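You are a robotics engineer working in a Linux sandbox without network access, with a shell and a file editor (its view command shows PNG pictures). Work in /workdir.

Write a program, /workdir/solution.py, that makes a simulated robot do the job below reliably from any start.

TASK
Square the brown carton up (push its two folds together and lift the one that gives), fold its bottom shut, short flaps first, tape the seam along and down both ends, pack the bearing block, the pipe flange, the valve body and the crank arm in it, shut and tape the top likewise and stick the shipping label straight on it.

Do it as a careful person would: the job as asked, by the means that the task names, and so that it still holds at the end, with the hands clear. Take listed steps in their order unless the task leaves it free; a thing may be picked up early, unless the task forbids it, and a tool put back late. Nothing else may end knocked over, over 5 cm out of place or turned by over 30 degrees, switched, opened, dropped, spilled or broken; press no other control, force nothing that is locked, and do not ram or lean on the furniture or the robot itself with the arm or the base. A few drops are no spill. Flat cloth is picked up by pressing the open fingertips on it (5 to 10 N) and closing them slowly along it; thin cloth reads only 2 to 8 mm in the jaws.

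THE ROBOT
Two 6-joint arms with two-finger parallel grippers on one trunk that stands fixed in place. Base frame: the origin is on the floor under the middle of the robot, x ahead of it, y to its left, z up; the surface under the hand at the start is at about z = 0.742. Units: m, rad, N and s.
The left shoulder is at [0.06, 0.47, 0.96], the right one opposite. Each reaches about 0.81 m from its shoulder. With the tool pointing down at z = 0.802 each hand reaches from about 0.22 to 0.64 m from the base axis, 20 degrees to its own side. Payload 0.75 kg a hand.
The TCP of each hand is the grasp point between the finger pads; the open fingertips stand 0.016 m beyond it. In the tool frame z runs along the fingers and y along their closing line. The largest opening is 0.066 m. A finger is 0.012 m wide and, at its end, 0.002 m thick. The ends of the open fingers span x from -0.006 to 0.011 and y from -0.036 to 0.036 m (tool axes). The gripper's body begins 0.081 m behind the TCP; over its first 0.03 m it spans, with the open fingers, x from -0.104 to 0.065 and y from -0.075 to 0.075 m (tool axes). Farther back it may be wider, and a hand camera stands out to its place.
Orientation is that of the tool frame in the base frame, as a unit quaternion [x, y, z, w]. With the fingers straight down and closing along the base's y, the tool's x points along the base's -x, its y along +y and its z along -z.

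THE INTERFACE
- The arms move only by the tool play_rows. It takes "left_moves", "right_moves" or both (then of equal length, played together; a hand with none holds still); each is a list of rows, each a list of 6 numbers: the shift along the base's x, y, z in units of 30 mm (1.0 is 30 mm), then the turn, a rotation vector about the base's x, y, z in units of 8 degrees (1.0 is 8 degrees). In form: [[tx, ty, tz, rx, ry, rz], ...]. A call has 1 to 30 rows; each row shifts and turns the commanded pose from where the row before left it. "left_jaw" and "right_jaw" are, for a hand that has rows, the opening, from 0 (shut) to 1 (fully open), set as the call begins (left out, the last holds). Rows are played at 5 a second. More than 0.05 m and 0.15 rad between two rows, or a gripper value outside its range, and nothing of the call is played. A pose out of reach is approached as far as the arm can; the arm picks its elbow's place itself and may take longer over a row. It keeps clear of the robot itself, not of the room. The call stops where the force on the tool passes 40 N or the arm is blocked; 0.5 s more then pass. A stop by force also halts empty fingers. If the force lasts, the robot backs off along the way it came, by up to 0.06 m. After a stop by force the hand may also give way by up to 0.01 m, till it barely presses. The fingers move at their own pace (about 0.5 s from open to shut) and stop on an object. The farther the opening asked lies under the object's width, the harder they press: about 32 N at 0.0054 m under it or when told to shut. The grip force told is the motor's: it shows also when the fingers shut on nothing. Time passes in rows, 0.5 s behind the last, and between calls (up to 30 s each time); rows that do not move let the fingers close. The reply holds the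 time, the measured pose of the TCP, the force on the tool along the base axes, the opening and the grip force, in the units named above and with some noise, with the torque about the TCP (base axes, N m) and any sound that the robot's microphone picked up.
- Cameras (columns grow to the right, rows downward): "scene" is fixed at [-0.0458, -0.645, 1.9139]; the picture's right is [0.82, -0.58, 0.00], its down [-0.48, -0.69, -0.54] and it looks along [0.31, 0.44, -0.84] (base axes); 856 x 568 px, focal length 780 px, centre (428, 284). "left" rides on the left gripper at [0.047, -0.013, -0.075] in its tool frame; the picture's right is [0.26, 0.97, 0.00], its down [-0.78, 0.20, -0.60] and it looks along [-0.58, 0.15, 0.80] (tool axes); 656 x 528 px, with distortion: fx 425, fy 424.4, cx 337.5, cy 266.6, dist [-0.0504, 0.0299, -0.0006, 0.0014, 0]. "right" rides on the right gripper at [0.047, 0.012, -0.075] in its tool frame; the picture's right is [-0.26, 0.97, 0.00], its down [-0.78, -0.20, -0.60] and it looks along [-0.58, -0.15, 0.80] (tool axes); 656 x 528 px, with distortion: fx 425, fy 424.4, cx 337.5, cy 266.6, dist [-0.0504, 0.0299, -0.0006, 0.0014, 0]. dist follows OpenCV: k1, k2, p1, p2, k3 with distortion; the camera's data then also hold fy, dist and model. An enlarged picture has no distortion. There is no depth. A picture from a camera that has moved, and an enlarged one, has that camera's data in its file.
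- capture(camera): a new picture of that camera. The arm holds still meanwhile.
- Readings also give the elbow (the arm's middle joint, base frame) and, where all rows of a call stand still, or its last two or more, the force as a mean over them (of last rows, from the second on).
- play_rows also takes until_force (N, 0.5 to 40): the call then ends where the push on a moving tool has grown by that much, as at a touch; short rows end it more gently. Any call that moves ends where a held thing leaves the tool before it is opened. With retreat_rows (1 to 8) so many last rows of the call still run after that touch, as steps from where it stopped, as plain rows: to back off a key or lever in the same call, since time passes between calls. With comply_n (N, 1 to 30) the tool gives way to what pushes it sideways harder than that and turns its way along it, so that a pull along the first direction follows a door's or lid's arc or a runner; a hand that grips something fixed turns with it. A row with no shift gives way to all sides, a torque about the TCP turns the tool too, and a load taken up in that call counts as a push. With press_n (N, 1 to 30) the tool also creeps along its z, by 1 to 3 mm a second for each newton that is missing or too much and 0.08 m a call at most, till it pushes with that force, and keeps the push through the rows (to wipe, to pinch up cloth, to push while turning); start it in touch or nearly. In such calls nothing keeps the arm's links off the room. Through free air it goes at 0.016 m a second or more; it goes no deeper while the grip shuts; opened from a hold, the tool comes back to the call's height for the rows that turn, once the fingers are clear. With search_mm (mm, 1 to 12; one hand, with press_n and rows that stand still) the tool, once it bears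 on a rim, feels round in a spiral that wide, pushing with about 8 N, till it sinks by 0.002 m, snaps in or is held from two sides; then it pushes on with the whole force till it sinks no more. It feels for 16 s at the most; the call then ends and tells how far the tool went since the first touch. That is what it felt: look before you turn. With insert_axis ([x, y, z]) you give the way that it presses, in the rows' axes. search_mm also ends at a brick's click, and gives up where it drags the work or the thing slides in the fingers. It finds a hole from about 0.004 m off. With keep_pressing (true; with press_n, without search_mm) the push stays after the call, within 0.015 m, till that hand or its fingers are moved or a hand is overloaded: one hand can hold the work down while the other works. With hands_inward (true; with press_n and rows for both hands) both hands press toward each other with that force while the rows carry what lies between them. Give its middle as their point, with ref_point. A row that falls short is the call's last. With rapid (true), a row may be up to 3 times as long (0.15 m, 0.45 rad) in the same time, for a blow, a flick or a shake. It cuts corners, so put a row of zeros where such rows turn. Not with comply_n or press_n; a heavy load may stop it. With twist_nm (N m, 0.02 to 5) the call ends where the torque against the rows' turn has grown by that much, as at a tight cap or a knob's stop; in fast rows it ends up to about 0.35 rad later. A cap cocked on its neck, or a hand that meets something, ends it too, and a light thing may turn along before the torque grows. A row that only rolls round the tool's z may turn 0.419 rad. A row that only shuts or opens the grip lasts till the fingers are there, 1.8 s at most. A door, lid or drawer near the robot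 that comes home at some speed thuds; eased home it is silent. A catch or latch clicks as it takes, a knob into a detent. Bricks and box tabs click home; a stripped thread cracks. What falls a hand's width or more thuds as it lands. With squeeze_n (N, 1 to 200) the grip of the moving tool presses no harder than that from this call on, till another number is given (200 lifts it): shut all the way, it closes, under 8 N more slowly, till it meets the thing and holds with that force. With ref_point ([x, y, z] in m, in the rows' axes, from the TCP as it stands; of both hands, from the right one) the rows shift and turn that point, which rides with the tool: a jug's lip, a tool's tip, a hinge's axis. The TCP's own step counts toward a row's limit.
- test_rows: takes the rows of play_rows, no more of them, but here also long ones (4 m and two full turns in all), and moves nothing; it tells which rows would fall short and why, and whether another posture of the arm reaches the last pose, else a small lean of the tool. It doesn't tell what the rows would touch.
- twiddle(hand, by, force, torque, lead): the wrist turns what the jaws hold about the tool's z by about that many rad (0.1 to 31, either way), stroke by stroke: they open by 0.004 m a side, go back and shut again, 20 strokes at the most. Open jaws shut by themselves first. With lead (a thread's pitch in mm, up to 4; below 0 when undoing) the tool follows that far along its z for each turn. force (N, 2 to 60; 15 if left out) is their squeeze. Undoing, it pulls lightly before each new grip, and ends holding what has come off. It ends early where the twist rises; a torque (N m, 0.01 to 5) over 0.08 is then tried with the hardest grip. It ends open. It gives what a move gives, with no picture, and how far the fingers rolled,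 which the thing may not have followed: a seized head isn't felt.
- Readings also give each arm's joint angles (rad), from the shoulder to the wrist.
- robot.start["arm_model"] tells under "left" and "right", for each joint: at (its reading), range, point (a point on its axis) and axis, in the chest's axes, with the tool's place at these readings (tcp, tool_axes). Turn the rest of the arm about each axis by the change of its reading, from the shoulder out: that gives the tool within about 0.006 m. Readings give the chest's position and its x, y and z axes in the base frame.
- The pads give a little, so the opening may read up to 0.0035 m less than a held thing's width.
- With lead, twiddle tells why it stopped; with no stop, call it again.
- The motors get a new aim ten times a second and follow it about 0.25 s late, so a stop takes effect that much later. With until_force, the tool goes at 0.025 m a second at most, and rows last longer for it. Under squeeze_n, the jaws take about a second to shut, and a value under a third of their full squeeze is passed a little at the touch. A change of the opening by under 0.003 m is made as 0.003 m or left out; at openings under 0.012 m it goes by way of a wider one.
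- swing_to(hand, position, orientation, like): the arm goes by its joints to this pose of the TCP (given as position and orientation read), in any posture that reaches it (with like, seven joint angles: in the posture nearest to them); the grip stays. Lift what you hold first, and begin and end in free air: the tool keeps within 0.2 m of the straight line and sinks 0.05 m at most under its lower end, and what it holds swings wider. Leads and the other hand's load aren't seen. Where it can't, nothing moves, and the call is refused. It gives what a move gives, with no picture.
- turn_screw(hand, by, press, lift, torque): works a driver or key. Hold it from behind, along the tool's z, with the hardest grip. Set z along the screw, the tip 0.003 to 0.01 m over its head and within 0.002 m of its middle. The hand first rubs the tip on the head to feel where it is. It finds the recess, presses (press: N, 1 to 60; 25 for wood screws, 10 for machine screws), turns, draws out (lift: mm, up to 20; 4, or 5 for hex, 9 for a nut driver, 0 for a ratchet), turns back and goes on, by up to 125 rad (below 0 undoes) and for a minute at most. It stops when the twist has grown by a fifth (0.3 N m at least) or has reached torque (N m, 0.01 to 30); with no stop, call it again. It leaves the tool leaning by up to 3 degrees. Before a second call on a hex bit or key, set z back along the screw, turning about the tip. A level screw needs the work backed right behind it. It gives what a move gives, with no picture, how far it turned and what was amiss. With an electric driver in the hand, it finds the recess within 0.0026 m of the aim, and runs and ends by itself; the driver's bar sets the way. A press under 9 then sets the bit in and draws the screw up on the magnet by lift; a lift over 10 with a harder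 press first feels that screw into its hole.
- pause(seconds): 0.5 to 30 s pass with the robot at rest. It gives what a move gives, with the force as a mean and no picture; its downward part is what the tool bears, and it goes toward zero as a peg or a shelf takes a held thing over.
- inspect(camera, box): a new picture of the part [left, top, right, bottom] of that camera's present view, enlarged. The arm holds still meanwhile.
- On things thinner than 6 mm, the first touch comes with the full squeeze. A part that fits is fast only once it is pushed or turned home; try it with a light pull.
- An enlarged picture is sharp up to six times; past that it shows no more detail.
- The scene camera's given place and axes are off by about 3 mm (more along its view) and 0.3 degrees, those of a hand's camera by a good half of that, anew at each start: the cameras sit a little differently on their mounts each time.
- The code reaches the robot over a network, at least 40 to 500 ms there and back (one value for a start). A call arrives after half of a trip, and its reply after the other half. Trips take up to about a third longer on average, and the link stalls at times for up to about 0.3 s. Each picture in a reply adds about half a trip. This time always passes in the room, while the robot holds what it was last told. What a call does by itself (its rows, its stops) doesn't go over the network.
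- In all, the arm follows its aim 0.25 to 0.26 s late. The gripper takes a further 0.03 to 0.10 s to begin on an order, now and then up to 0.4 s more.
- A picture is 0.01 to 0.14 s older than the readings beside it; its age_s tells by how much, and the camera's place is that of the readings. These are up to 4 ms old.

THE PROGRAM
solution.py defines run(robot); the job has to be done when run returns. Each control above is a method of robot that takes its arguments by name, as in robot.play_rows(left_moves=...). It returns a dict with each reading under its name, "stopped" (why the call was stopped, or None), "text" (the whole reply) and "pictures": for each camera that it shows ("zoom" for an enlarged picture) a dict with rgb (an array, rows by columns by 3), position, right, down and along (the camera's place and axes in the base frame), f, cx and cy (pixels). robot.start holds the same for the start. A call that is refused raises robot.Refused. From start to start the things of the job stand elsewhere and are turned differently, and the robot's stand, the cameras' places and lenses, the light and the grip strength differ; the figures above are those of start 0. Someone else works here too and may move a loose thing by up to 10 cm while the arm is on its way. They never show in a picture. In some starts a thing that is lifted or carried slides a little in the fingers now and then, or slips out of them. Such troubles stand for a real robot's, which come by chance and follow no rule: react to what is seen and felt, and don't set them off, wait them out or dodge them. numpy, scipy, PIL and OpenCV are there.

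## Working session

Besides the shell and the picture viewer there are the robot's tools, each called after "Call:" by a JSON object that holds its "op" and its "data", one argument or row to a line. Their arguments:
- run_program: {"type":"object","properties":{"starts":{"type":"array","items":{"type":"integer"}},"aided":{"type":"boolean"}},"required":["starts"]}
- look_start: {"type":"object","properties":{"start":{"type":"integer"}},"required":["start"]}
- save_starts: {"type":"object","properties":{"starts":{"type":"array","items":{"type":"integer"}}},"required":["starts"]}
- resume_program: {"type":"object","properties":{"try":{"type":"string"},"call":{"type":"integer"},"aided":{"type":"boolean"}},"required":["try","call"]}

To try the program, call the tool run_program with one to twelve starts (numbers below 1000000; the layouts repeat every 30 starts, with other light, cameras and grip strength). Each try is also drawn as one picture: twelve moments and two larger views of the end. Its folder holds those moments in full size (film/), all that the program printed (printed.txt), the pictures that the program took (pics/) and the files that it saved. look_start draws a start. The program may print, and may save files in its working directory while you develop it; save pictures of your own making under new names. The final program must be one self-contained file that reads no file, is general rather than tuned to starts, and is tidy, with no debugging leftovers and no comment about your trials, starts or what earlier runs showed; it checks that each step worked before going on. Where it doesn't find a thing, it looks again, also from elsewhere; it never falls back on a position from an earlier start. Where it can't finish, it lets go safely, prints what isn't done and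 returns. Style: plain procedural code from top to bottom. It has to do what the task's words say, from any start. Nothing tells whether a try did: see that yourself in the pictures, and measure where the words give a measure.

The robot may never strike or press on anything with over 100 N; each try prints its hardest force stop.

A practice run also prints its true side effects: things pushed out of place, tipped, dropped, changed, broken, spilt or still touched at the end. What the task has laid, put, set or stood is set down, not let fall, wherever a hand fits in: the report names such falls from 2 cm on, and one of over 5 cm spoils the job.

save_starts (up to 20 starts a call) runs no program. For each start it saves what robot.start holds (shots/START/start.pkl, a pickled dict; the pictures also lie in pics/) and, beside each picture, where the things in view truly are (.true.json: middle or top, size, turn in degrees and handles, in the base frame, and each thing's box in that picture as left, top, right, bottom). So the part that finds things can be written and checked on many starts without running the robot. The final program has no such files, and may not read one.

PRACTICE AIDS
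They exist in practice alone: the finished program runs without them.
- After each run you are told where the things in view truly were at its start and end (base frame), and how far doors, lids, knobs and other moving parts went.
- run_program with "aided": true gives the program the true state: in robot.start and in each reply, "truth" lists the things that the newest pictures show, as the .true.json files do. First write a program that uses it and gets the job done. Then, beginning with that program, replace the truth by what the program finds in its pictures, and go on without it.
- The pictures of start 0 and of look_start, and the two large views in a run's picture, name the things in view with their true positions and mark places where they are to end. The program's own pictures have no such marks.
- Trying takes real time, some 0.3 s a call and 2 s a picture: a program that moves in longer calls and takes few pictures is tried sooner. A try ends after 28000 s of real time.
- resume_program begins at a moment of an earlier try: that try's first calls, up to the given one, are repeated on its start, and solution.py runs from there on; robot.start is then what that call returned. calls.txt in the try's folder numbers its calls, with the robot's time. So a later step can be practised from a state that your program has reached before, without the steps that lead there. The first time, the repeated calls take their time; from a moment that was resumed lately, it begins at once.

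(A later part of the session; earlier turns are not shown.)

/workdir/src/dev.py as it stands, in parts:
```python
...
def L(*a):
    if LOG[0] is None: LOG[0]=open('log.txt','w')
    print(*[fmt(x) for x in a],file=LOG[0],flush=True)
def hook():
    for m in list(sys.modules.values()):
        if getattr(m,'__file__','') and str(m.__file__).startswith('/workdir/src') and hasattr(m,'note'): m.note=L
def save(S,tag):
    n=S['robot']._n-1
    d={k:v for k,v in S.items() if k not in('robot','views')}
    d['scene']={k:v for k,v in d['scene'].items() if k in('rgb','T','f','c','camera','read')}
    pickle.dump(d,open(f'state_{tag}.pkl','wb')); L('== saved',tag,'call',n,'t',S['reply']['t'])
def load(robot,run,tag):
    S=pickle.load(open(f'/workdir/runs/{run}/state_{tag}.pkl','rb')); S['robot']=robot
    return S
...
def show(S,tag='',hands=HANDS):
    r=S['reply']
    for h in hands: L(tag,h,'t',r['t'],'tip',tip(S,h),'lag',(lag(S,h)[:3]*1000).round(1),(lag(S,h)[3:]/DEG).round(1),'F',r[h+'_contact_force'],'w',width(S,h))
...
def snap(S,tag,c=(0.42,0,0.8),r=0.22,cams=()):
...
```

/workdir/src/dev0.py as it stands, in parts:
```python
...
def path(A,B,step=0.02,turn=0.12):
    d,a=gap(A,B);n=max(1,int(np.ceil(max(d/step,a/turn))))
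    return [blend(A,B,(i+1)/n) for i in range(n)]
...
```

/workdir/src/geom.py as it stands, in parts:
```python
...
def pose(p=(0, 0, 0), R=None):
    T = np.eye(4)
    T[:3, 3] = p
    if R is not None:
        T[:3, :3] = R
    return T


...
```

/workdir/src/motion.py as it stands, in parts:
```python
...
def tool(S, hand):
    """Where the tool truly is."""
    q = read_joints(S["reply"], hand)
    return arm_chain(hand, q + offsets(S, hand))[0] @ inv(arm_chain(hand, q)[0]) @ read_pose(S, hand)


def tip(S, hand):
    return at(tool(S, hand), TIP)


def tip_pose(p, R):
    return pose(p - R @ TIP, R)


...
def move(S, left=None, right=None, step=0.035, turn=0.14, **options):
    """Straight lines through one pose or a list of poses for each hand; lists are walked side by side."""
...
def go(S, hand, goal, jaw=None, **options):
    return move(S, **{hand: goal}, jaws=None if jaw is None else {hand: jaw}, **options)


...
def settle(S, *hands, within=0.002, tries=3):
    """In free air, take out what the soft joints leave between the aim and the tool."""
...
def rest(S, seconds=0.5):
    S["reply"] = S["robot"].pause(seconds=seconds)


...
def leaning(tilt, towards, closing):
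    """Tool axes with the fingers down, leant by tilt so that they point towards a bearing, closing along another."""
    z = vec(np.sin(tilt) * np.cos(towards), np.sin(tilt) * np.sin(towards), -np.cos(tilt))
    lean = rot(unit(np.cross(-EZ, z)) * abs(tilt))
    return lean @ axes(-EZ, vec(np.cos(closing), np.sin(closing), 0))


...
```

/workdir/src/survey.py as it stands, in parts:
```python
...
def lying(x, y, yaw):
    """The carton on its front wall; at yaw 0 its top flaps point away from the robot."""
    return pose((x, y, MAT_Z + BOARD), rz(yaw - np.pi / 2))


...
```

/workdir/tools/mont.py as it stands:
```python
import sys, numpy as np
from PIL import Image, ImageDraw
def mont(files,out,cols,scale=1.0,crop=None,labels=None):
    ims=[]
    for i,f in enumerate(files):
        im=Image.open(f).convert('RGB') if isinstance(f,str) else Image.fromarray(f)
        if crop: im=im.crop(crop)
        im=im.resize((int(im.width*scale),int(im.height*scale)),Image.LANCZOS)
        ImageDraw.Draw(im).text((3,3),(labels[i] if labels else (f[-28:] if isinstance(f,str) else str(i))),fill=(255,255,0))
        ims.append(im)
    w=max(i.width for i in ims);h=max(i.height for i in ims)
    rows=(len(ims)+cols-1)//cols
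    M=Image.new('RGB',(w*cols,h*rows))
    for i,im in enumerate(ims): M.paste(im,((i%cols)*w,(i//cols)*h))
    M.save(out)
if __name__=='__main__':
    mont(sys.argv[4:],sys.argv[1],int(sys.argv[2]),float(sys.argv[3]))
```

```bash
cd /workdir && cat src/vision.py src/survey.py; cat tools/last.sh
```

```text
from geom import *

# ---------------------------------------------------------------- pictures

# The calibration: shift and turn of the scene camera, then for each arm six joint offsets and its camera's shift and turn.
ERRORS_AT = {"left": 6, "right": 18}
ARM_SPREAD = np.concatenate([vec(0.8, 0.5, 0.6, 2.5, 2.0, 2.5) * DEG, np.full(3, 0.002), np.full(3, 0.2 * DEG)])
ERRORS_SPREAD = np.concatenate([np.full(3, 0.004), np.full(3, 0.3 * DEG), ARM_SPREAD, ARM_SPREAD])
BOX_CORNERS = np.array([[i, j, k] for i in (0, 1) for j in (0, 1) for k in (0, 1)], float)
BOX_EDGES = [(a, a + b) for a in range(8) for b in (1, 2, 4) if not a & b]


def block(low, high):
    return np.asarray(low, float) + BOX_CORNERS * (np.asarray(high, float) - low)


def make_view(S, camera, picture, reply):
    """A picture without distortion, with its camera's true pose and a mask of what the robot hides."""
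    rgb = picture["rgb"]
    f, cx, cy = float(picture["f"]), float(picture["cx"]), float(picture["cy"])
    if "dist" in picture:
        K = np.array([[f, 0, cx], [0, picture["fy"], cy], [0, 0, 1]])
        rgb = cv2.undistort(rgb, K, np.asarray(picture["dist"], float), None,
                            np.array([[f, 0, cx], [0, f, cy], [0, 0, 1]]))
    u, _, vt = np.linalg.svd(np.column_stack([picture["right"], picture["down"], picture["along"]]))
    soft = cv2.GaussianBlur(rgb.astype(np.float32), (0, 0), 0.7)
    log = np.log(soft + 6)
    view = {"camera": camera, "rgb": rgb, "soft": soft, "f": f, "c": vec(cx, cy), "read": pose(picture["position"], u @ vt),
            "red": log[..., 0] - log[..., 1], "blue": log[..., 2] - log[..., 1], "light": log[..., 1],
            "jitter": np.repeat([0.0005, 0.0008] if camera == "scene" else [0.001, 0.004], 3)}
    if camera != "scene":
        view["joints"] = read_joints(reply, camera)
    view["T"] = camera_pose(view, S["errors"])[0]
    hidden = np.zeros(rgb.shape[:2], np.uint8)
    for hand in HANDS:
        k = ERRORS_AT[hand]
        solids = robot_solids(hand, read_joints(reply, hand) + S["errors"][k:k + 6], reply[hand + "_grip_width"])
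        for solid in solids[:2] if hand == camera else solids:
            paint(hidden, view, solid)
    view["hidden"] = cv2.dilate(hidden, np.ones((9, 9), np.uint8))
    return view


def read_joints(reply, hand):
    return np.delete(np.array(reply[hand + "_joint angles"], float), 2)


def project(view, points, T=None):
    T = view["T"] if T is None else T
    q = (np.asarray(points, float) - T[:3, 3]) @ T[:3, :3]
    return q[..., :2] / np.maximum(q[..., 2:], 0.005) * view["f"] + view["c"]


def back_project(view, pixels, z):
    rays = np.concatenate([(np.asarray(pixels, float) - view["c"]) / view["f"], np.ones(np.shape(pixels)[:-1] + (1,))], -1)
    rays = rays @ view["T"][:3, :3].T
    return view["T"][:3, 3] + rays * ((z - view["T"][2, 3]) / rays[..., 2:])


def paint(mask, view, points, T=None, value=1):
    """Fill the outline of a convex solid, cut off just in front of the camera."""
    T = view["T"] if T is None else T
    depth = (points - T[:3, 3]) @ T[:3, 2] - 0.012
    if depth.max() <= 0:
        return
    if depth.min() < 0:
        a, b, da, db = points[depth > 0], points[depth <= 0], depth[depth > 0], depth[depth <= 0]
        share = (da[:, None] / (da[:, None] - db[None]))[..., None]
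        points = np.vstack([a, (a[:, None] + share * (b[None] - a[:, None])).reshape(-1, 3)])
    uv = np.clip(project(view, points, T), -30000, 30000)
    cv2.fillConvexPoly(mask, cv2.convexHull(np.round(uv * 8).astype(np.int32)), value, cv2.LINE_8, 3)


def sample(image, uv):
    uv = np.asarray(uv, np.float32)
    flat = uv.reshape(-1, 1, 2)
    parts = [cv2.remap(image, flat[i:i + 30000], None, cv2.INTER_LINEAR, borderMode=cv2.BORDER_REPLICATE)
             for i in range(0, len(flat), 30000)]
    return np.concatenate(parts).reshape(uv.shape[:-1] + image.shape[2:])


def ramp(x, low, high):
    return np.clip((x - low) / (high - low), 0, 1).astype(np.float32)


def colour(view, name):
    if name not in view:
        r, b = view["red"], view["blue"]
        if name == "card":
            view[name] = ramp(r - b, 0.18, 0.42) * ramp(r, 0.0, 0.1)
        elif name == "not bench":
            view[name] = ramp(r, -0.32, -0.12)
    return view[name]


def finger_solids(width):
    solids = []
    for s in (1, -1):
        tip = block((-0.002, -0.001, 0.017), (0.011, 0.004, 0.017))[::2]
        root = block((-0.020, -0.001, -0.060), (0.028, 0.028, -0.060))[::2]
        solids.append((np.vstack([tip, root]) + vec(0, width / 2, 0)) * vec(1, s, 1))
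    return solids


def outline_samples(view, T, solids, spacing):
    """Points on the outline of a set of blocks: corner numbers, the share between them and the outward normal."""
    h, w = view["hidden"].shape
    mask = np.zeros((h, w), np.uint8)
    for solid in solids:
        paint(mask, view, solid, T)
    corners = solids.reshape(-1, 3)
    ahead = (corners - T[:3, 3]) @ T[:3, 2] > 0.02
    uv = project(view, corners, T)
    found = []
    for k in range(len(solids)):
        own = uv[8 * k:8 * k + 8]
        for a, b in BOX_EDGES:
            d = own[b] - own[a]
            length = np.hypot(*d)
            if length < spacing or not (ahead[8 * k + a] and ahead[8 * k + b]):
                continue
            n = vec(d[1], -d[0]) / length
            off = ((own - own[a]) @ n)[ahead[8 * k:8 * k + 8]]
            if off.max() > 1e-3:
                if off.min() < -1e-3:
                    continue
                n = -n
            count = min(int(length / spacing), 200)
            share = (np.arange(count) + 0.5) / count
            found.append(np.column_stack([np.full(count, 8 * k + a), np.full(count, 8 * k + b), share, np.tile(n, (count, 1))]))
    if not found:
        return np.zeros((0, 5))
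    s = np.vstack(found)
    p = project(view, edge_points(corners, s), T)
    keep = (p[:, 0] > 4) & (p[:, 0] < w - 5) & (p[:, 1] > 4) & (p[:, 1] < h - 5)
    s, p = s[keep], p[keep]
    keep = np.ones(len(s), bool)
    for step in (1.8, 3.5):
        q = np.round(p + step * s[:, 3:]).astype(int)
        keep &= mask[q[:, 1], q[:, 0]] == 0
    q = np.round(p).astype(int)
    return s[keep & (view["hidden"][q[:, 1], q[:, 0]] == 0)]


def edge_points(corners, s):
    a, b = corners[s[:, 0].astype(int)], corners[s[:, 1].astype(int)]
    return a + s[:, 2:3] * (b - a)


def find_edges(view, name, p, n, span):
    """Along each normal, the offset of the nearest clear step from the colour to anything else, and its strength."""
    steps = np.arange(-int(span) - 3, int(span) + 3.01, 1.0)
    line = p[:, None] + steps[None, :, None] * n[:, None]
    score = sample(colour(view, name), line)
    hidden = sample(view["hidden"].astype(np.float32), line)
    fall = (score[:, :-6] + score[:, 1:-5] + score[:, 2:-4] - score[:, 4:-2] - score[:, 5:-1] - score[:, 6:]) / 3
    fall *= (hidden[:, :-6] + hidden[:, 6:]) < 0.01
    best = np.argmax(fall * (1 - 0.35 * np.abs(steps[3:-3]) / span), 1)
    strength = fall[np.arange(len(p)), best]
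    offset = steps[3:-3][best]
    fine = np.arange(-3, 3.01, 0.5)
    rgb = sample(view["soft"], p[:, None] + (offset[:, None] + fine)[..., None] * n[:, None])
    slope = np.linalg.norm(rgb[:, 2:] - rgb[:, :-2], axis=2) ** 3 + 1e-6
    return offset + (slope @ fine[1:-1]) / slope.sum(1), strength


def camera_pose(view, errors):
    """Where the camera truly is, and how each calibration number shifts and turns it."""
    J = np.zeros((6, len(errors)))
    if view["camera"] == "scene":
        J[:, :6] = np.eye(6)
        T = view["read"]
        return pose(T[:3, 3] + errors[:3], rot(errors[3:6]) @ T[:3, :3]), J
    hand, k = view["camera"], ERRORS_AT[view["camera"]]
    tool, points, dirs = arm_chain(hand, view["joints"] + errors[k:k + 6])
    mount = inv(arm_chain(hand, view["joints"])[0]) @ view["read"]
    T = tool @ pose(mount[:3, 3] + errors[k + 6:k + 9], rot(errors[k + 9:k + 12]) @ mount[:3, :3])
    J[:3, k:k + 6] = np.cross(dirs, T[:3, 3] - points).T
    J[3:, k:k + 6] = dirs.T
    J[:3, k + 6:k + 9] = J[3:, k + 9:k + 12] = tool[:3, :3]
    return T, J


def fit_outlines(S, model, start, sigma, views, spans=(24, 14, 8, 5, 4), spacing=6, learn=False):
    """Fit the numbers of a model to the outlines seen in the views; model(x) is a list of (colour, blocks).

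    Returns the numbers, their spread and, for each view, the count of outline points and of those that agree
    with the picture. With learn, the calibration is fitted along with the model and kept."""
    start, sigma = np.asarray(start, float), np.asarray(sigma, float)
    n, m = len(start), len(S["errors"]) if learn else 0
    centre = np.concatenate([start, S["errors"][:m], np.zeros(6 * len(views))])
    prior = np.diag(np.concatenate([sigma, np.ones(m)] + [v["jitter"] for v in views]) ** -2.0)
    prior[n:n + m, n:n + m] = np.linalg.inv(S["errors cov"])[:m, :m]
    z, H, counts = centre.copy(), prior, np.zeros((len(views), 2), int)
    for span in spans:
        groups = model(z[:n])
        nudged = [model(z[:n] + 1e-3 * sigma * e) for e in np.eye(n)]
        rows, misses, trusts, owners = [], [], [], []
        for i, view in enumerate(views):
            T, chain = camera_pose(view, z[n:n + m] if learn else S["errors"])
            own = slice(n + m + 6 * i, n + m + 6 * i + 6)
            T = view["T"] = pose(T[:3, 3] + z[own][:3], rot(z[own][3:]) @ T[:3, :3])
            for g, (name, solids) in enumerate(groups):
                s = outline_samples(view, T, solids, spacing)
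                if not len(s):
                    continue
                X = edge_points(solids.reshape(-1, 3), s)
                p, normal = project(view, X), s[:, 3:]
                offset, strength = find_edges(view, name, p, normal, span * max(1.0, view["f"] / 1100))
                depth = (X - T[:3, 3]) @ T[:3, 2]
                slope = np.column_stack([normal * view["f"], -np.sum(normal * (p - view["c"]), 1)]) / depth[:, None] @ T[:3, :3].T
                J = np.zeros((len(s), len(z)))
                for k in range(n):
                    J[:, k] = np.sum(slope * (edge_points(nudged[k][g][1].reshape(-1, 3), s) - X), 1) / (1e-3 * sigma[k])
                J[:, own] = -np.hstack([slope, np.cross(X - T[:3, 3], slope)])
                J[:, n:n + m] = J[:, own] @ chain[:, :m]
                coarse = max(1.0, view["f"] / 1100)
                rows.append(J / coarse)
                misses.append(-offset / coarse)
                trusts.append(ramp(strength, 0.2, 0.5))
                owners.append(np.full(len(s), i))
        if not rows:
            break
        J, r, trust, owner = np.vstack(rows), np.concatenate(misses), np.concatenate(trusts), np.concatenate(owners)
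        step = np.zeros(len(z))
        for scale in np.maximum(span / vec(1.5, 2.5, 3.5, 4.5), 0.8):
            weight = trust / (1 + ((r + J @ step) / scale) ** 2) ** 2 / (4 * scale ** 2)
            H = J.T @ (weight[:, None] * J) + prior
            step = -np.linalg.solve(H, J.T @ (weight * r) + prior @ (z - centre))
        z = z + step
        good = (np.abs(r + J @ step) < 2.0) & (trust > 0.3)
        counts = np.array([[np.sum(owner == i), np.sum(good[owner == i])] for i in range(len(views))])
    cov = np.linalg.inv(H)
    if learn:
        S["errors"], S["errors cov"] = z[n:n + m], cov[n:n + m, n:n + m]
    return z[:n], np.sqrt(np.diag(cov)[:n]), counts


def ground_map(view, image, z, xs, ys):
    """An image of the view laid on the level z, and where that level is seen."""
    X, Y = np.meshgrid(xs, ys, indexing="ij")
    points = np.stack([X, Y, np.full_like(X, z)], -1)
    uv = project(view, points).astype(np.float32)
    seen = cv2.remap(1 - view["hidden"], uv, None, cv2.INTER_NEAREST) > 0
    seen &= (points - view["T"][:3, 3]) @ view["T"][:3, 2] > 0.03
    return cv2.remap(image, uv, None, cv2.INTER_LINEAR), seen


def robot_solids(hand, q, width):
    """Rough blocks round an arm, for telling which parts of a picture it hides."""
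    tool, points, dirs = arm_chain(hand, q)
    solids = [at(tool, s) for s in finger_solids(width)]
    solids.append(at(tool, block((-0.045, -0.078, -0.125), (0.045, 0.078, -0.058))))
    solids.append(at(tool, block((-0.125, -0.030, -0.150), (0.070, 0.035, -0.060))))
    solids.append(at(tool, block((-0.050, -0.045, -0.230), (0.045, 0.045, -0.110))))
    for a, b in ((points[1], points[2]), (points[2], points[3])):
        solids.append(at(pose(a, axes(b - a, dirs[1])), block((-0.06, -0.05, -0.04), (0.045, 0.05, np.linalg.norm(b - a) + 0.02))))
    solids.append(shoulder(hand) + block((-0.10, -0.10, -0.13), (0.10, 0.10, 0.03)))
    return solids


# ---------------------------------------------------------------- the carton

LENGTH, WIDTH, BOARD, FLAP = 0.220, 0.150, 0.0035, 0.0764
HALF_LONG, HALF_SHORT = 0.0506, 0.0468
WALLS = ("front", "right", "back", "left")


def wall_frames(fold):
    """Frames on the walls' inner faces: x along the wall, y towards the top flaps, z into the carton.

    The carton's own frame lies in the middle of the front wall's inner face."""
    frames, T = {}, pose((-LENGTH / 2, 0, 0))
    for k, wall in enumerate(WALLS):
        size = WIDTH if k % 2 else LENGTH
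        frames[wall] = T @ pose((size / 2, 0, 0))
        T = T @ pose((size, 0, 0), ry(-(np.pi - fold if k % 2 else fold)))
    return frames


def flap_frame(frames, wall, end, angle):
    """Frame on a flap's crease, with end * y running out to its tip; end is -1 for the bottom, 1 for the top."""
    half = HALF_SHORT if wall in ("left", "right") else HALF_LONG
    return frames[wall] @ pose((0, end * half, -BOARD / 2), rot(EX * end * angle))


def carton_solids(T, fold, flaps):
    frames, solids = wall_frames(fold), []
    for k, wall in enumerate(WALLS):
        size, half = (WIDTH / 2, HALF_SHORT) if k % 2 else (LENGTH / 2, HALF_LONG)
        solids.append(at(T @ frames[wall], block((-size, -half, -BOARD), (size, half, 0))))
        for end in (-1, 1):
            solids.append(at(T @ flap_frame(frames, wall, end, flaps.get((wall, end), 0.0)),
                             block((-size + 0.0025, 0, -BOARD / 2), (size - 0.0025, end * FLAP, BOARD / 2))))
    return np.array(solids)
from motion import *

# ---------------------------------------------------------------- the flat carton and the calibration

FLAT_FOLD = 2 * DEG
MAT_SIZE = vec(0.304, 0.423)
GRID_X, GRID_Y = np.arange(0.10, 0.80, 0.004), np.arange(-0.55, 0.45, 0.004)


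def lying(x, y, yaw):
    """The carton on its front wall; at yaw 0 its top flaps point away from the robot."""
    return pose((x, y, MAT_Z + BOARD), rz(yaw - np.pi / 2))


def best_rectangle(score, size, yaws):
    """Middle, yaw and mean score of the rectangle that covers the most of a ground map."""
    best, cell = (-np.inf,), GRID_X[1] - GRID_X[0]
    reach_ = int(np.hypot(*size) / 2 / cell) + 1
    X, Y = np.mgrid[-reach_:reach_ + 1, -reach_:reach_ + 1] * cell
    for yaw in yaws:
        inside = (np.abs(X * np.cos(yaw) + Y * np.sin(yaw)) < size[0] / 2) & (np.abs(Y * np.cos(yaw) - X * np.sin(yaw)) < size[1] / 2)
        total = cv2.filter2D(score, -1, inside.astype(np.float32) / inside.sum(), borderType=cv2.BORDER_CONSTANT)
        i, j = np.unravel_index(np.argmax(total), total.shape)
        if total[i, j] > best[0]:
            best = (total[i, j], vec(GRID_X[i], GRID_Y[j]), yaw)
    return best[1], best[2], best[0]


def mean_map(views, name, z):
    total, count = np.zeros((len(GRID_X), len(GRID_Y)), np.float32), 0
    for view in views:
        image, seen = ground_map(view, colour(view, name), z, GRID_X, GRID_Y)
        total, count = total + (2 * image - 1) * seen, count + seen
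    return (total / np.maximum(count, 1)).astype(np.float32)


def flat_model(x):
    return [("card", carton_solids(lying(*x[:3]), FLAT_FOLD, {}))]


def guess_flat(views):
    middle, yaw, score = best_rectangle(mean_map(views, "card", 0.75), (0.25, 0.37), np.arange(-60, 61, 3) * DEG)
    return vec(*(middle + WIDTH / 2 * vec(-np.sin(yaw), np.cos(yaw))), yaw), score


def viewing_pose(hand, target, distance, R):
    """The pose with these axes at which the free part of the hand's picture is centred on the target."""
    s = SIDE[hand]
    return pose(target - R @ (unit(vec(-0.42, 0.08 * s, 0.88)) * distance + vec(0.047, -0.012 * s, -0.075)), R)


def survey_poses(hand, target):
    s, poses = SIDE[hand], []
    for tilt, towards, yaw, distance in ((15, 50, -75, 0.40), (35, 20, -100, 0.36), (10, 70, -25, 0.40), (40, 85, -40, 0.33),
                                         (25, 60, 25, 0.38), (20, 45, 70, 0.36)):
        T = viewing_pose(hand, target, distance, leaning(tilt * DEG, -s * towards * DEG, np.pi / 2 + s * yaw * DEG))
        T[0, 3], T[2, 3] = np.clip(T[0, 3], 0.22, 0.5), max(T[2, 3], 0.92)
        while reach(hand, T) > 0.57:
            T = shifted(T, 0.01 * unit((shoulder(hand) - T[:3, 3]) * vec(1, 1, 0)))
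        poses.append(T)
    return poses


def survey(S):
    """Find the flat carton and calibrate the cameras and the joints on it and on the mat."""
    first = [make_view(S, camera, picture, S["reply"]) for camera, picture in S["robot"].start["pictures"].items()]
    move(S, parked("left"), parked("right"), jaws={"left": JAW, "right": JAW})
    S["scene"] = look(S, "scene")
    x, score = guess_flat(first + [S["scene"]])
    note("guess", x, score)
    middle = at(lying(*x), (WIDTH / 2, 0, 0))
    views = [look_closely(S, middle + block((-0.2, -0.27, 0), (0.2, 0.27, 0)))]
    for hand in HANDS:
        for T in survey_poses(hand, middle):
            go(S, hand, T)
            rest(S)
            views.append(look(S, hand))
        go(S, hand, parked(hand))
    S["views"] = views
    return calibrate(S, views, x)


def calibrate(S, views, x):
    spread = S["errors cov"]
    x, _, counts = fit_outlines(S, flat_model, x, (0.02, 0.02, 0.08), views, (50, 40, 30, 20, 12, 8, 5), 8, learn=True)
    note("carton", x, counts.T)
    mat = best_rectangle(mean_map(views, "not bench", MAT_Z), MAT_SIZE, [0.0])
    S["errors cov"] = spread
    x, sd, counts = fit_outlines(S, flat_model, x, (0.02, 0.02, 0.08), views, (8, 5, 4, 4), learn=True)
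    note("carton", x, sd, counts.T, mat)
    note("errors", S["errors"][:6], S["errors"][6:12] / DEG, S["errors"][12:15], S["errors"][18:24] / DEG, S["errors"][24:27])
    S["flat"] = x
    return x
#!/bin/bash
# usage: last.sh [run] [glob] [cols] [scale] : log + montage of newest run
d=${1:-$(ls -d /workdir/runs/* | tail -1)}; [ -d "$d" ] || d=/workdir/runs/$1; echo $d
cut -c1-${W:-330} $d/log.txt | tail -${N:-60}
cd $d; f=$(ls ${2:-s_*.png} 2>/dev/null); [ -n "$f" ] && python3 /workdir/tools/mont.py /tmp/m.png ${3:-3} ${4:-0.6} $f
exit 0
```

```bash
cd /workdir
ls runs/010_start8 runs/010_start8/film; cat tools/mont.py; cat runs/010_start8/log.txt | cut -c1-260 | head -50
```

```text
runs/010_start8:
calls.txt
film
film.png
log.txt
pics
printed.txt
s_001_down.png
s_001_down_left.png
s_001_down_right.png
s_002_touch.png
s_002_touch_left.png
s_002_touch_right.png
s_003_phi2.png
s_004_phi8.png
s_005_phi16.png
s_006_phi28.png
s_007_phi40.png
s_008_phi55.png
s_009_free.png
s_010_free.png
solution.py
state_up.pkl

runs/010_start8/film:
00_47s.png
01_54s.png
02_54s.png
03_59s.png
04_59s.png
05_64s.png
06_64s.png
07_70s.png
08_70s.png
09_85s.png
10_85s.png
11_85s.png
import sys, numpy as np
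from PIL import Image, ImageDraw
def mont(files,out,cols,scale=1.0,crop=None,labels=None):
    ims=[]
    for i,f in enumerate(files):
        im=Image.open(f).convert('RGB') if isinstance(f,str) else Image.fromarray(f)
        if crop: im=im.crop(crop)
        im=im.resize((int(im.width*scale),int(im.height*scale)),Image.LANCZOS)
        ImageDraw.Draw(im).text((3,3),(labels[i] if labels else (f[-28:] if isinstance(f,str) else str(i))),fill=(255,255,0))
        ims.append(im)
    w=max(i.width for i in ims);h=max(i.height for i in ims)
    rows=(len(ims)+cols-1)//cols
    M=Image.new('RGB',(w*cols,h*rows))
    for i,im in enumerate(ims): M.paste(im,((i%cols)*w,(i//cols)*h))
    M.save(out)
if __name__=='__main__':
    mont(sys.argv[4:],sys.argv[1],int(sys.argv[2]),float(sys.argv[3]))
 left t 57.3 tip [0.4192, 0.1377, 0.7574] lag [-1.1, -0.6, -0.4] [0.0, -0.1, 0.2] F [2.0, 0.2, 2.7] w 0.05
 right t 57.3 tip [0.5239, -0.2631, 0.754] lag [0.9, -0.7, 3.0] [-0.1, -0.3, 0.1] F [8.3, 2.8, -1.3] w 0.05
0.008 left t 58.1 tip [0.4188, 0.1386, 0.7501] lag [-0.8, -1.4, -0.1] [-0.2, -0.2, 0.2] F [-0.2, 0.9, 3.4] w 0.05
0.008 right t 58.1 tip [0.5249, -0.2629, 0.7544] lag [-0.0, -0.9, -4.4] [-0.2, -0.1, 0.2] F [3.0, 0.6, 5.1] w 0.05
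0.004 left t 58.9 tip [0.4187, 0.1382, 0.7464] lag [-0.6, -1.0, -0.4] [-0.1, -0.0, -0.1] F [0.7, 0.1, 3.3] w 0.05
0.004 right t 58.9 tip [0.5256, -0.2627, 0.7542] lag [-0.7, -1.1, -8.1] [-0.3, 0.1, 0.3] F [-3.9, 0.0, 7.7] w 0.05
0.0 left t 59.7 tip [0.4187, 0.138, 0.7429] lag [-0.6, -0.9, -0.9] [-0.1, -0.2, -0.1] F [0.7, -0.4, 3.5] w 0.05
0.0 right t 59.7 tip [0.5266, -0.2622, 0.7541] lag [-1.6, -1.6, -12.0] [-0.5, 0.5, 0.3] F [-3.9, -0.2, 12.4] w 0.05
-0.004 left t 60.5 tip [0.419, 0.1379, 0.7424] lag [-0.9, -0.8, -4.4] [-0.1, 0.1, -0.1] F [-2.6, 3.6, 10.7] w 0.05
-0.004 right t 60.5 tip [0.5269, -0.2613, 0.7545] lag [-1.8, -2.4, -16.4] [-0.7, 0.5, 0.4] F [-10.6, -1.5, 18.4] w 0.05
down carton [0.447, 0.015, 0.744] -75.0 0 {'lw': 2.0, 'ltf': 0.0, 'lbf': 0.0, 'kw': 178.0, 'ftf': 0.0, 'fbf': 0.0, 'ktf': 0.0, 'kbf': 0.0}
touch left t 62.7 tip [0.4204, 0.1375, 0.7426] lag [1.4, -15.5, -0.6] [-1.2, -1.5, -1.0] F [-18.7, 21.0, 20.6] w 0.0486
touch right t 62.7 tip [0.5291, -0.2537, 0.752] lag [-9.7, 12.1, -10.0] [-0.4, 1.1, 1.1] F [3.6, -3.8, 11.9] w 0.05
touch carton [0.447, 0.015, 0.744] -75.0 0 {'lw': 2.0, 'rw': 2.0, 'ltf': 0.0, 'rtf': -0.0, 'lbf': 0.0, 'kw': 178.0, 'rbf': -0.0, 'ktf': 0.0}
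2 left t 64.1 tip [0.4204, 0.1375, 0.7427] lag [1.3, -15.5, -0.7] [-1.3, -1.6, -0.9] F [-18.5, 20.9, 21.6] w 0.0486
2 right t 64.1 tip [0.5294, -0.2526, 0.7525] lag [-10.9, 14.7, -5.4] [-0.1, 1.3, 1.7] F [9.3, -3.1, 5.4] w 0.05
phi2 carton [0.447, 0.015, 0.744] -75.0 0 {'lw': 2.0, 'rw': 2.0, 'rtf': -0.0, 'ltf': 0.0, 'lbf': 0.0, 'kw': 178.0, 'rbf': -0.0, 'ktf': 0.0}
8 left t 65.3 tip [0.4205, 0.1375, 0.7428] lag [1.3, -15.5, -0.8] [-1.3, -1.6, -1.0] F [-18.6, 21.3, 20.6] w 0.0486
8 right t 65.3 tip [0.5178, -0.2389, 0.7563] lag [-0.5, 3.3, 6.1] [0.1, -0.4, 0.2] F [10.6, 2.5, -3.5] w 0.05
phi8 carton [0.447, 0.015, 0.744] -75.0 0 {'rw': 2.0, 'lw': 2.0, 'kw': 178.0, 'rtf': -0.0, 'rbf': -0.0, 'ltf': 0.0, 'lbf': 0.0, 'ktf': 0.0}
16 left t 66.7 tip [0.4206, 0.1373, 0.7428] lag [1.2, -15.3, -0.8] [-1.3, -1.6, -0.9] F [-18.0, 20.3, 20.0] w 0.0486
16 right t 66.7 tip [0.5135, -0.2328, 0.7723] lag [2.6, 1.1, 9.9] [0.3, -0.7, -0.1] F [11.6, 3.4, -5.6] w 0.05
phi16 carton [0.447, 0.015, 0.744] -75.0 0 {'rw': 2.0, 'lw': 2.0, 'kw': 178.0, 'rbf': -0.0, 'rtf': -0.0, 'ltf': 0.0, 'lbf': 0.0, 'kbf': 0.0, 'ktf': 0.0}
28 left t 68.3 tip [0.4207, 0.1371, 0.7428] lag [1.1, -15.1, -0.8] [-1.1, -1.5, -0.9] F [-15.6, 20.0, 21.0] w 0.0486
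28 right t 68.3 tip [0.5113, -0.2233, 0.8007] lag [1.7, 3.6, 8.9] [0.3, -0.4, 0.1] F [11.7, 2.5, -6.0] w 0.05
phi28 carton [0.447, 0.015, 0.744] -75.0 0 {'rw': 2.0, 'lw': 2.0, 'kw': 178.0, 'ltf': 0.0, 'rbf': -0.0, 'rtf': -0.0, 'lbf': 0.0, 'kbf': 0.0, 'ktf': 0.0}
40 left t 69.9 tip [0.4208, 0.137, 0.7428] lag [1.0, -15.0, -0.8] [-1.1, -1.5, -0.9] F [-16.8, 19.6, 19.8] w 0.0486
40 right t 69.9 tip [0.5059, -0.209, 0.8214] lag [2.7, 5.5, 12.4] [0.3, -1.0, 0.3] F [3.6, -0.1, -5.9] w 0.05
phi40 carton [0.447, 0.015, 0.744] -75.0 0 {'lw': 2.0, 'rw': 2.0, 'kw': 178.0, 'ltf': 0.0, 'lbf': 0.0, 'rbf': -0.0, 'rtf': -0.0, 'kbf': 0.0, 'ktf': 0.0}
55 left t 71.7 tip [0.4209, 0.1366, 0.7428] lag [0.9, -14.6, -0.8] [-1.1, -1.5, -0.9] F [-15.0, 18.6, 18.1] w 0.0486
55 right t 71.7 tip [0.4999, -0.1816, 0.8409] lag [1.3, 5.5, 15.0] [0.5, -1.0, -0.1] F [-1.2, -0.3, -5.3] w 0.05
phi55 carton [0.447, 0.015, 0.744] -75.0 0 {'lw': 2.0, 'rw': 2.0, 'kw': 178.0, 'ltf': 0.0, 'lbf': 0.0, 'rbf': -0.0, 'rtf': -0.0, 'kbf': 0.0, 'ktf': 0.0}
== saved up call 28 t 71.7
free carton [0.447, 0.015, 0.744] -75.0 0 {'lw': 2.0, 'ltf': 0.0, 'lbf': 0.0, 'ftf': 0.0, 'rw': 2.0, 'fbf': 0.0, 'kw': 178.0, 'rbf': -0.0}
free carton [0.447, 0.015, 0.744] -75.0 0 {'lw': 2.0, 'ltf': 0.0, 'lbf': 0.0, 'ftf': 0.0, 'fbf': 0.0, 'rw': 2.0, 'kw': 178.0, 'rtf': -0.0}
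```

View /workdir/start0/pics/000_scene.png

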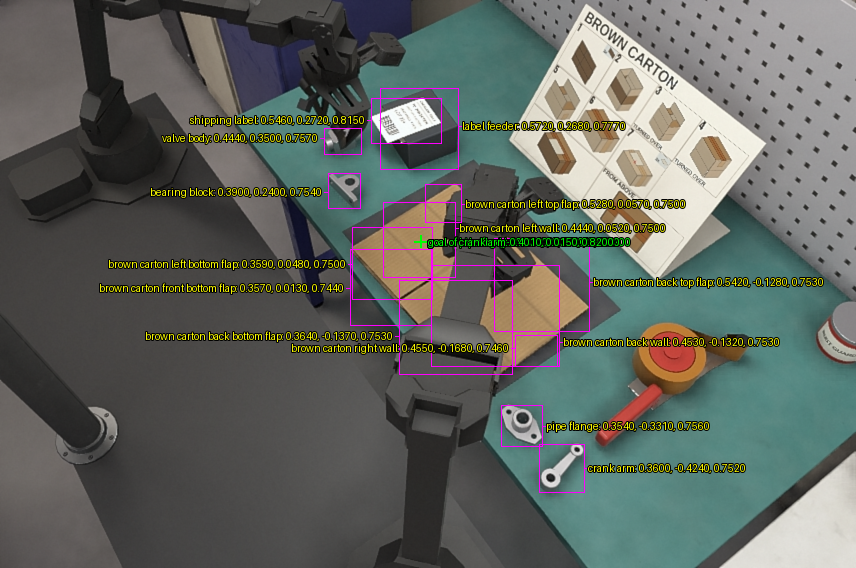

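```bash
cd /workdir && cat > solution.py <<'EOF'
import sys; sys.path.insert(0,'/workdir/src')
from survey import *
from dev import *
hook()
def run(robot):
    S=load(robot,'008_start8','cal')
    x=S['flat'];C=lying(*x);yaw=x[2]
    RL=leaning(5*DEG,yaw-np.pi/2,yaw)
    def RR(t): return leaning(t*DEG,yaw+np.pi/2,yaw+np.pi/2)
    LOW=vec(0.004,-0.033,0.016)
    def PL(u,z): return tip_pose(at(C,(u,0,z-BOARD)),RL)
    def PR(u,z,t): return pose(at(C,(u,-0.01,z-BOARD))-RR(t)@LOW,RR(t))
    def sh(tag):
        show(S,tag); L('   low',at(inv(C),at(tool(S,'right'),LOW))+vec(0,0,BOARD),'left',at(inv(C),tip(S,'left'))+vec(0,0,BOARD))
    move(S,PL(-0.122,0.08),PR(0.275,0.08,25),jaws={'left':0.05,'right':0.066})
    move(S,PL(-0.122,0.015),PR(0.275,0.015,25));settle(S,'left','right');sh('hover')
    move(S,PL(-0.122,-0.003),PR(0.275,0.003,25),step=0.006);sh('down')
    snap(S,'down',cams=HANDS)
    go(S,'right',PR(0.25,0.003,25),step=0.005);sh('touch');snap(S,'touch',cams=HANDS)
    def arc(phi,r): 
        return 0.10+r*np.cos(phi*DEG),r*np.sin(phi*DEG)-0.002
    for phi,r in ((2,0.144),(8,0.144),(16,0.144),(28,0.142),(40,0.14),(55,0.135)):
        go(S,'right',PR(*arc(phi,r),25+phi*0.3),step=0.008);sh(phi);snap(S,'phi%d'%phi)
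    save(S,'up')
    go(S,'right',PR(0.27,0.13,40),step=0.01);snap(S,'free');rest(S,10);snap(S,'free')
EOF
```

```text
(no output)
```

Call:
{"op": "resume_program", "data": {
  "try": "008_start8",
  "call": 41,
  "aided": true
}}

```text
start 8: the program ran to its end; ended at 83 s after 29 calls; force stops 0; side effects: ct box right is still touched; picture: runs/011_start8/film.png
truly, at the start (base frame, m): brown carton middle [0.447, 0.015, 0.744], turned -75.0 degrees; bearing block middle [0.4, 0.297, 0.754], turned 110.0 degrees; brown carton inside top [0.404, 0.003, 0.82], turned -75.0 degrees; pipe flange middle [0.323, -0.298, 0.757], turned 79.0 degrees; valve body middle [0.474, 0.313, 0.757], turned -98.0 degrees; crank arm middle [0.445, -0.506, 0.752], turned -4.0 degrees; shipping label middle [0.586, 0.265, 0.815], turned -107.0 degrees; brown carton back bottom flap middle [0.4, -0.153, 0.753], turned to 0.0 degrees (shut 90.0, open 0.0); brown carton front bottom flap middle [0.361, -0.008, 0.744], turned to 0.0 degrees (shut 90.0, open 0.0); brown carton left wall middle [0.438, 0.049, 0.75], turned to 2.0 degrees (shut 90.0, open 0.0); brown carton left bottom flap middle [0.356, 0.027, 0.75], turned to 0.0 degrees (shut 90.0, open 0.0); brown carton back wall middle [0.485, -0.13, 0.753], turned to 178.0 degrees (shut 90.0, open 0.0); brown carton left top flap middle [0.52, 0.07, 0.75], turned to 0.0 degrees (shut 90.0, open 0.0); label feeder middle [0.611, 0.258, 0.777], turned -107.0 degrees; brown carton front top flap middle [0.533, 0.037, 0.744], turned to 0.0 degrees (shut 90.0, open 0.0); brown carton back top flap middle [0.571, -0.107, 0.753], turned to 0.0 degrees (shut 90.0, open 0.0)
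truly, at the end (base frame, m): brown carton middle [0.454, -0.019, 0.779], turned -74.0 degrees; brown carton inside top [0.404, -0.007, 0.852], turned -74.0 degrees; pipe flange middle [0.323, -0.298, 0.757], turned 79.0 degrees; valve body middle [0.474, 0.313, 0.757], turned -98.0 degrees; crank arm middle [0.445, -0.506, 0.752], turned -4.0 degrees; shipping label middle [0.586, 0.265, 0.815], turned -107.0 degrees; brown carton right wall middle [0.503, -0.186, 0.842], turned to 2.0 degrees (shut 90.0, open 0.0); brown carton back wall middle [0.493, -0.152, 0.837], turned to 178.0 degrees (shut 90.0, open 0.0); brown carton right bottom flap middle [0.421, -0.21, 0.842], turned to -0.0 degrees (shut 90.0, open 0.0); brown carton right top flap middle [0.584, -0.162, 0.842], turned to -0.0 degrees (shut 90.0, open 0.0); brown carton left wall middle [0.444, 0.015, 0.774], turned to 2.0 degrees (shut 90.0, open 0.0); brown carton back bottom flap middle [0.408, -0.177, 0.837], turned to 0.0 degrees (shut 90.0, open 0.0); brown carton back top flap middle [0.578, -0.127, 0.837], turned to 0.0 degrees (shut 90.0, open 0.0); brown carton left top flap middle [0.526, 0.039, 0.774], turned to 0.0 degrees (shut 90.0, open 0.0); brown carton left bottom flap middle [0.363, -0.009, 0.774], turned to 0.0 degrees (shut 90.0, open 0.0); brown carton front top flap middle [0.539, 0.006, 0.779], turned to 0.0 degrees (shut 90.0, open 0.0)
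truly, parts that move: brown carton back bottom flap turns from 90 (shut) to 0 (open) degrees: 0 at the start, 0 to 0 on the way, 0 at the end; brown carton front bottom flap turns from 90 (shut) to 0 (open) degrees: 0 at the start, 0 to 0 on the way, 0 at the end; brown carton left wall turns from 90 (shut) to 0 (open) degrees: 2 at the start, 2 to 2 on the way, 2 at the end; brown carton left bottom flap turns from 90 (shut) to 0 (open) degrees: 0 at the start, 0 to 0 on the way, 0 at the end; brown carton back wall turns from 90 (shut) to 0 (open) degrees: 178 at the start, 178 to 178 on the way, 178 at the end; brown carton left top flap turns from 90 (shut) to 0 (open) degrees: 0 at the start, 0 to 0 on the way, 0 at the end; brown carton front top flap turns from 90 (shut) to 0 (open) degrees: 0 at the start, 0 to 0 on the way, 0 at the end; brown carton back top flap turns from 90 (shut) to 0 (open) degrees: 0 at the start, 0 to 0 on the way, 0 at the end
```

```bash
cd /workdir && W=220 tools/last.sh "" "s_*.png" 4 0.45
```

```text
/workdir/runs/011_start8
hover left t 57.1 tip [0.4199, 0.1293, 0.7547] lag [0.2, 0.1, 2.3] [-0.2, -0.1, 0.1] F [2.0, -1.2, 0.2] w 0.05
hover right t 57.1 tip [0.5037, -0.2283, 0.7685] lag [1.2, 0.4, 2.4] [0.1, -0.1, -0.4] F [-8.5, -2.5, 0.9] w 0.0661
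   low [0.2751, -0.0112, 0.0126] left [-0.122, -0.0002, 0.0127]
down left t 58.3 tip [0.4217, 0.128, 0.7424] lag [-1.4, 1.4, -3.4] [0.2, 0.4, -0.1] F [-0.3, 0.9, 2.8] w 0.05
down right t 58.3 tip [0.5058, -0.2279, 0.7586] lag [-0.8, 0.1, 0.4] [0.0, 0.2, 0.2] F [-5.5, -0.7, 3.3] w 0.0661
   low [0.2753, -0.0092, 0.0027] left [-0.1202, 0.0011, 0.0004]
down carton [0.447, 0.015, 0.744] -75.0 0 {'lw': 2.0, 'kw': 178.0, 'ltf': 0.0, 'lbf': 0.0, 'kbf': 0.0, 'ktf': 0.0, 'ftf': 0.0, 'fbf': 0.0}
touch left t 60.5 tip [0.4218, 0.1279, 0.7418] lag [-1.5, 1.4, -2.8] [0.2, 0.4, -0.1] F [0.1, 0.7, 5.2] w 0.05
touch right t 60.5 tip [0.5072, -0.2273, 0.758] lag [-8.5, 23.6, 0.9] [0.4, -0.3, 2.2] F [-10.8, -10.1, 7.7] w 0.0661
   low [0.275, -0.0089, 0.0023] left [-0.1202, 0.0012, -0.0002]
touch carton [0.447, 0.015, 0.744] -75.0 0 {'rw': 2.0, 'lw': 2.0, 'kw': 178.0, 'rtf': -0.0, 'ltf': 0.0, 'lbf': 0.0, 'kbf': 0.0, 'ktf': 0.0, 'ftf': 0.0}
2 left t 61.8 tip [0.4217, 0.1281, 0.7419] lag [-1.4, 1.3, -2.9] [0.1, 0.4, -0.1] F [0.4, 2.4, 5.5] w 0.05
2 right t 61.8 tip [0.5015, -0.207, 0.7585] lag [-4.3, 8.9, 0.6] [0.7, 0.7, 0.8] F [-3.5, -3.4, 2.9] w 0.0661
   low [0.254, -0.0082, 0.0027] left [-0.1203, 0.0011, -0.0001]
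phi2 carton [0.446, 0.018, 0.744] -75.0 0 {'rw': 2.0, 'lw': 2.0, 'kw': 178.0, 'rtf': -0.0, 'ltf': 0.0, 'lbf': 0.0, 'kbf': 0.0, 'ktf': 0.0, 'ftf': 0.0}
8 left t 63.1 tip [0.4217, 0.1282, 0.7419] lag [-1.4, 1.2, -2.9] [0.1, 0.4, -0.1] F [-0.7, 1.2, 5.6] w 0.05
8 right t 63.1 tip [0.4976, -0.208, 0.7611] lag [-0.9, 10.7, 14.0] [1.2, -0.6, 0.9] F [1.1, -2.5, -3.9] w 0.0661
   low [0.2536, -0.0126, 0.0044] left [-0.1204, 0.0011, -0.0001]
phi8 carton [0.445, 0.018, 0.744] -76.0 0 {'rw': 2.0, 'lw': 2.0, 'kw': 178.0, 'rtf': -0.0, 'ltf': 0.0, 'lbf': 0.0, 'kbf': 0.0, 'ktf': 0.0, 'ftf': 0.0}
16 left t 64.5 tip [0.4216, 0.1282, 0.7419] lag [-1.3, 1.2, -2.9] [0.1, 0.4, -0.1] F [0.2, 1.9, 6.2] w 0.05
16 right t 64.5 tip [0.4976, -0.2082, 0.7784] lag [-1.8, 14.1, 17.6] [1.8, -1.0, 1.1] F [0.7, -3.2, -6.0] w 0.0661
   low [0.2532, -0.013, 0.0208] left [-0.1204, 0.0011, -0.0001]
phi16 carton [0.445, 0.018, 0.749] -76.0 3 {'rw': 2.0, 'lw': 2.0, 'kw': 178.0, 'rtf': -0.0, 'ltf': 0.0, 'lbf': 0.0, 'kbf': 0.0, 'ktf': 0.0, 'ftf': 0.0}
28 left t 66.1 tip [0.4216, 0.1283, 0.7419] lag [-1.3, 1.1, -2.9] [0.1, 0.4, -0.1] F [-0.2, 1.1, 5.3] w 0.05
28 right t 66.1 tip [0.5015, -0.2055, 0.8065] lag [-8.7, 23.0, 18.1] [2.0, -0.7, 2.0] F [-0.3, -6.6, -5.2] w 0.0661
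   low [0.2506, -0.0089, 0.0472] left [-0.1205, 0.0011, -0.0001]
phi28 carton [0.446, 0.018, 0.757] -75.0 7 {'rw': 2.0, 'lw': 2.0, 'kw': 178.0, 'rtf': -0.0, 'ltf': 0.0, 'lbf': 0.0, 'kbf': 0.0, 'ktf': 0.0, 'ftf': 0.0}
40 left t 67.7 tip [0.4216, 0.1283, 0.7419] lag [-1.3, 1.1, -2.9] [0.1, 0.4, -0.2] F [0.6, 1.1, 4.1] w 0.05
40 right t 67.7 tip [0.497, -0.1829, 0.8336] lag [-8.5, 16.9, 16.1] [1.3, -0.9, 1.8] F [4.5, -3.8, -3.7] w 0.0661
   low [0.2263, -0.0073, 0.0723] left [-0.1205, 0.0011, -0.0001]
phi40 carton [0.446, 0.021, 0.77] -75.0 14 {'rw': 2.0, 'lw': 2.0, 'kw': 178.0, 'rtf': -0.0, 'ltf': 0.0, 'kbf': 0.0, 'lbf': 0.0, 'ktf': 0.0, 'ftf': 0.0}
55 left t 69.5 tip [0.4216, 0.1283, 0.7419] lag [-1.3, 1.1, -2.9] [0.1, 0.4, -0.2] F [0.0, 0.9, 5.7] w 0.05
55 right t 69.5 tip [0.4837, -0.1468, 0.8543] lag [-2.6, 8.0, 18.0] [1.5, -1.3, 0.9] F [-1.0, -1.1, -5.3] w 0.0661
   low [0.1864, -0.0107, 0.091] left [-0.1205, 0.0011, -0.0001]
phi55 carton [0.446, 0.024, 0.782] -75.0 21 {'rw': 2.0, 'kw': 178.0, 'lw': 2.0, 'rtf': -0.0, 'kbf': 0.0, 'ktf': 0.0, 'ltf': 0.0, 'lbf': 0.0, 'ftf': 0.0}
== saved up call 25 t 69.5
free carton [0.454, -0.019, 0.779] -74.0 19 {'rw': 2.0, 'kw': 178.0, 'rtf': -0.0, 'lw': 2.0, 'kbf': 0.0, 'ktf': 0.0, 'ltf': 0.0, 'lbf': 0.0, 'ftf': 0.0}
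free carton [0.454, -0.019, 0.779] -74.0 19 {'rw': 2.0, 'kw': 178.0, 'rtf': -0.0, 'lw': 2.0, 'kbf': 0.0, 'ktf': 0.0, 'ltf': 0.0, 'lbf': 0.0, 'ftf': 0.0}
```

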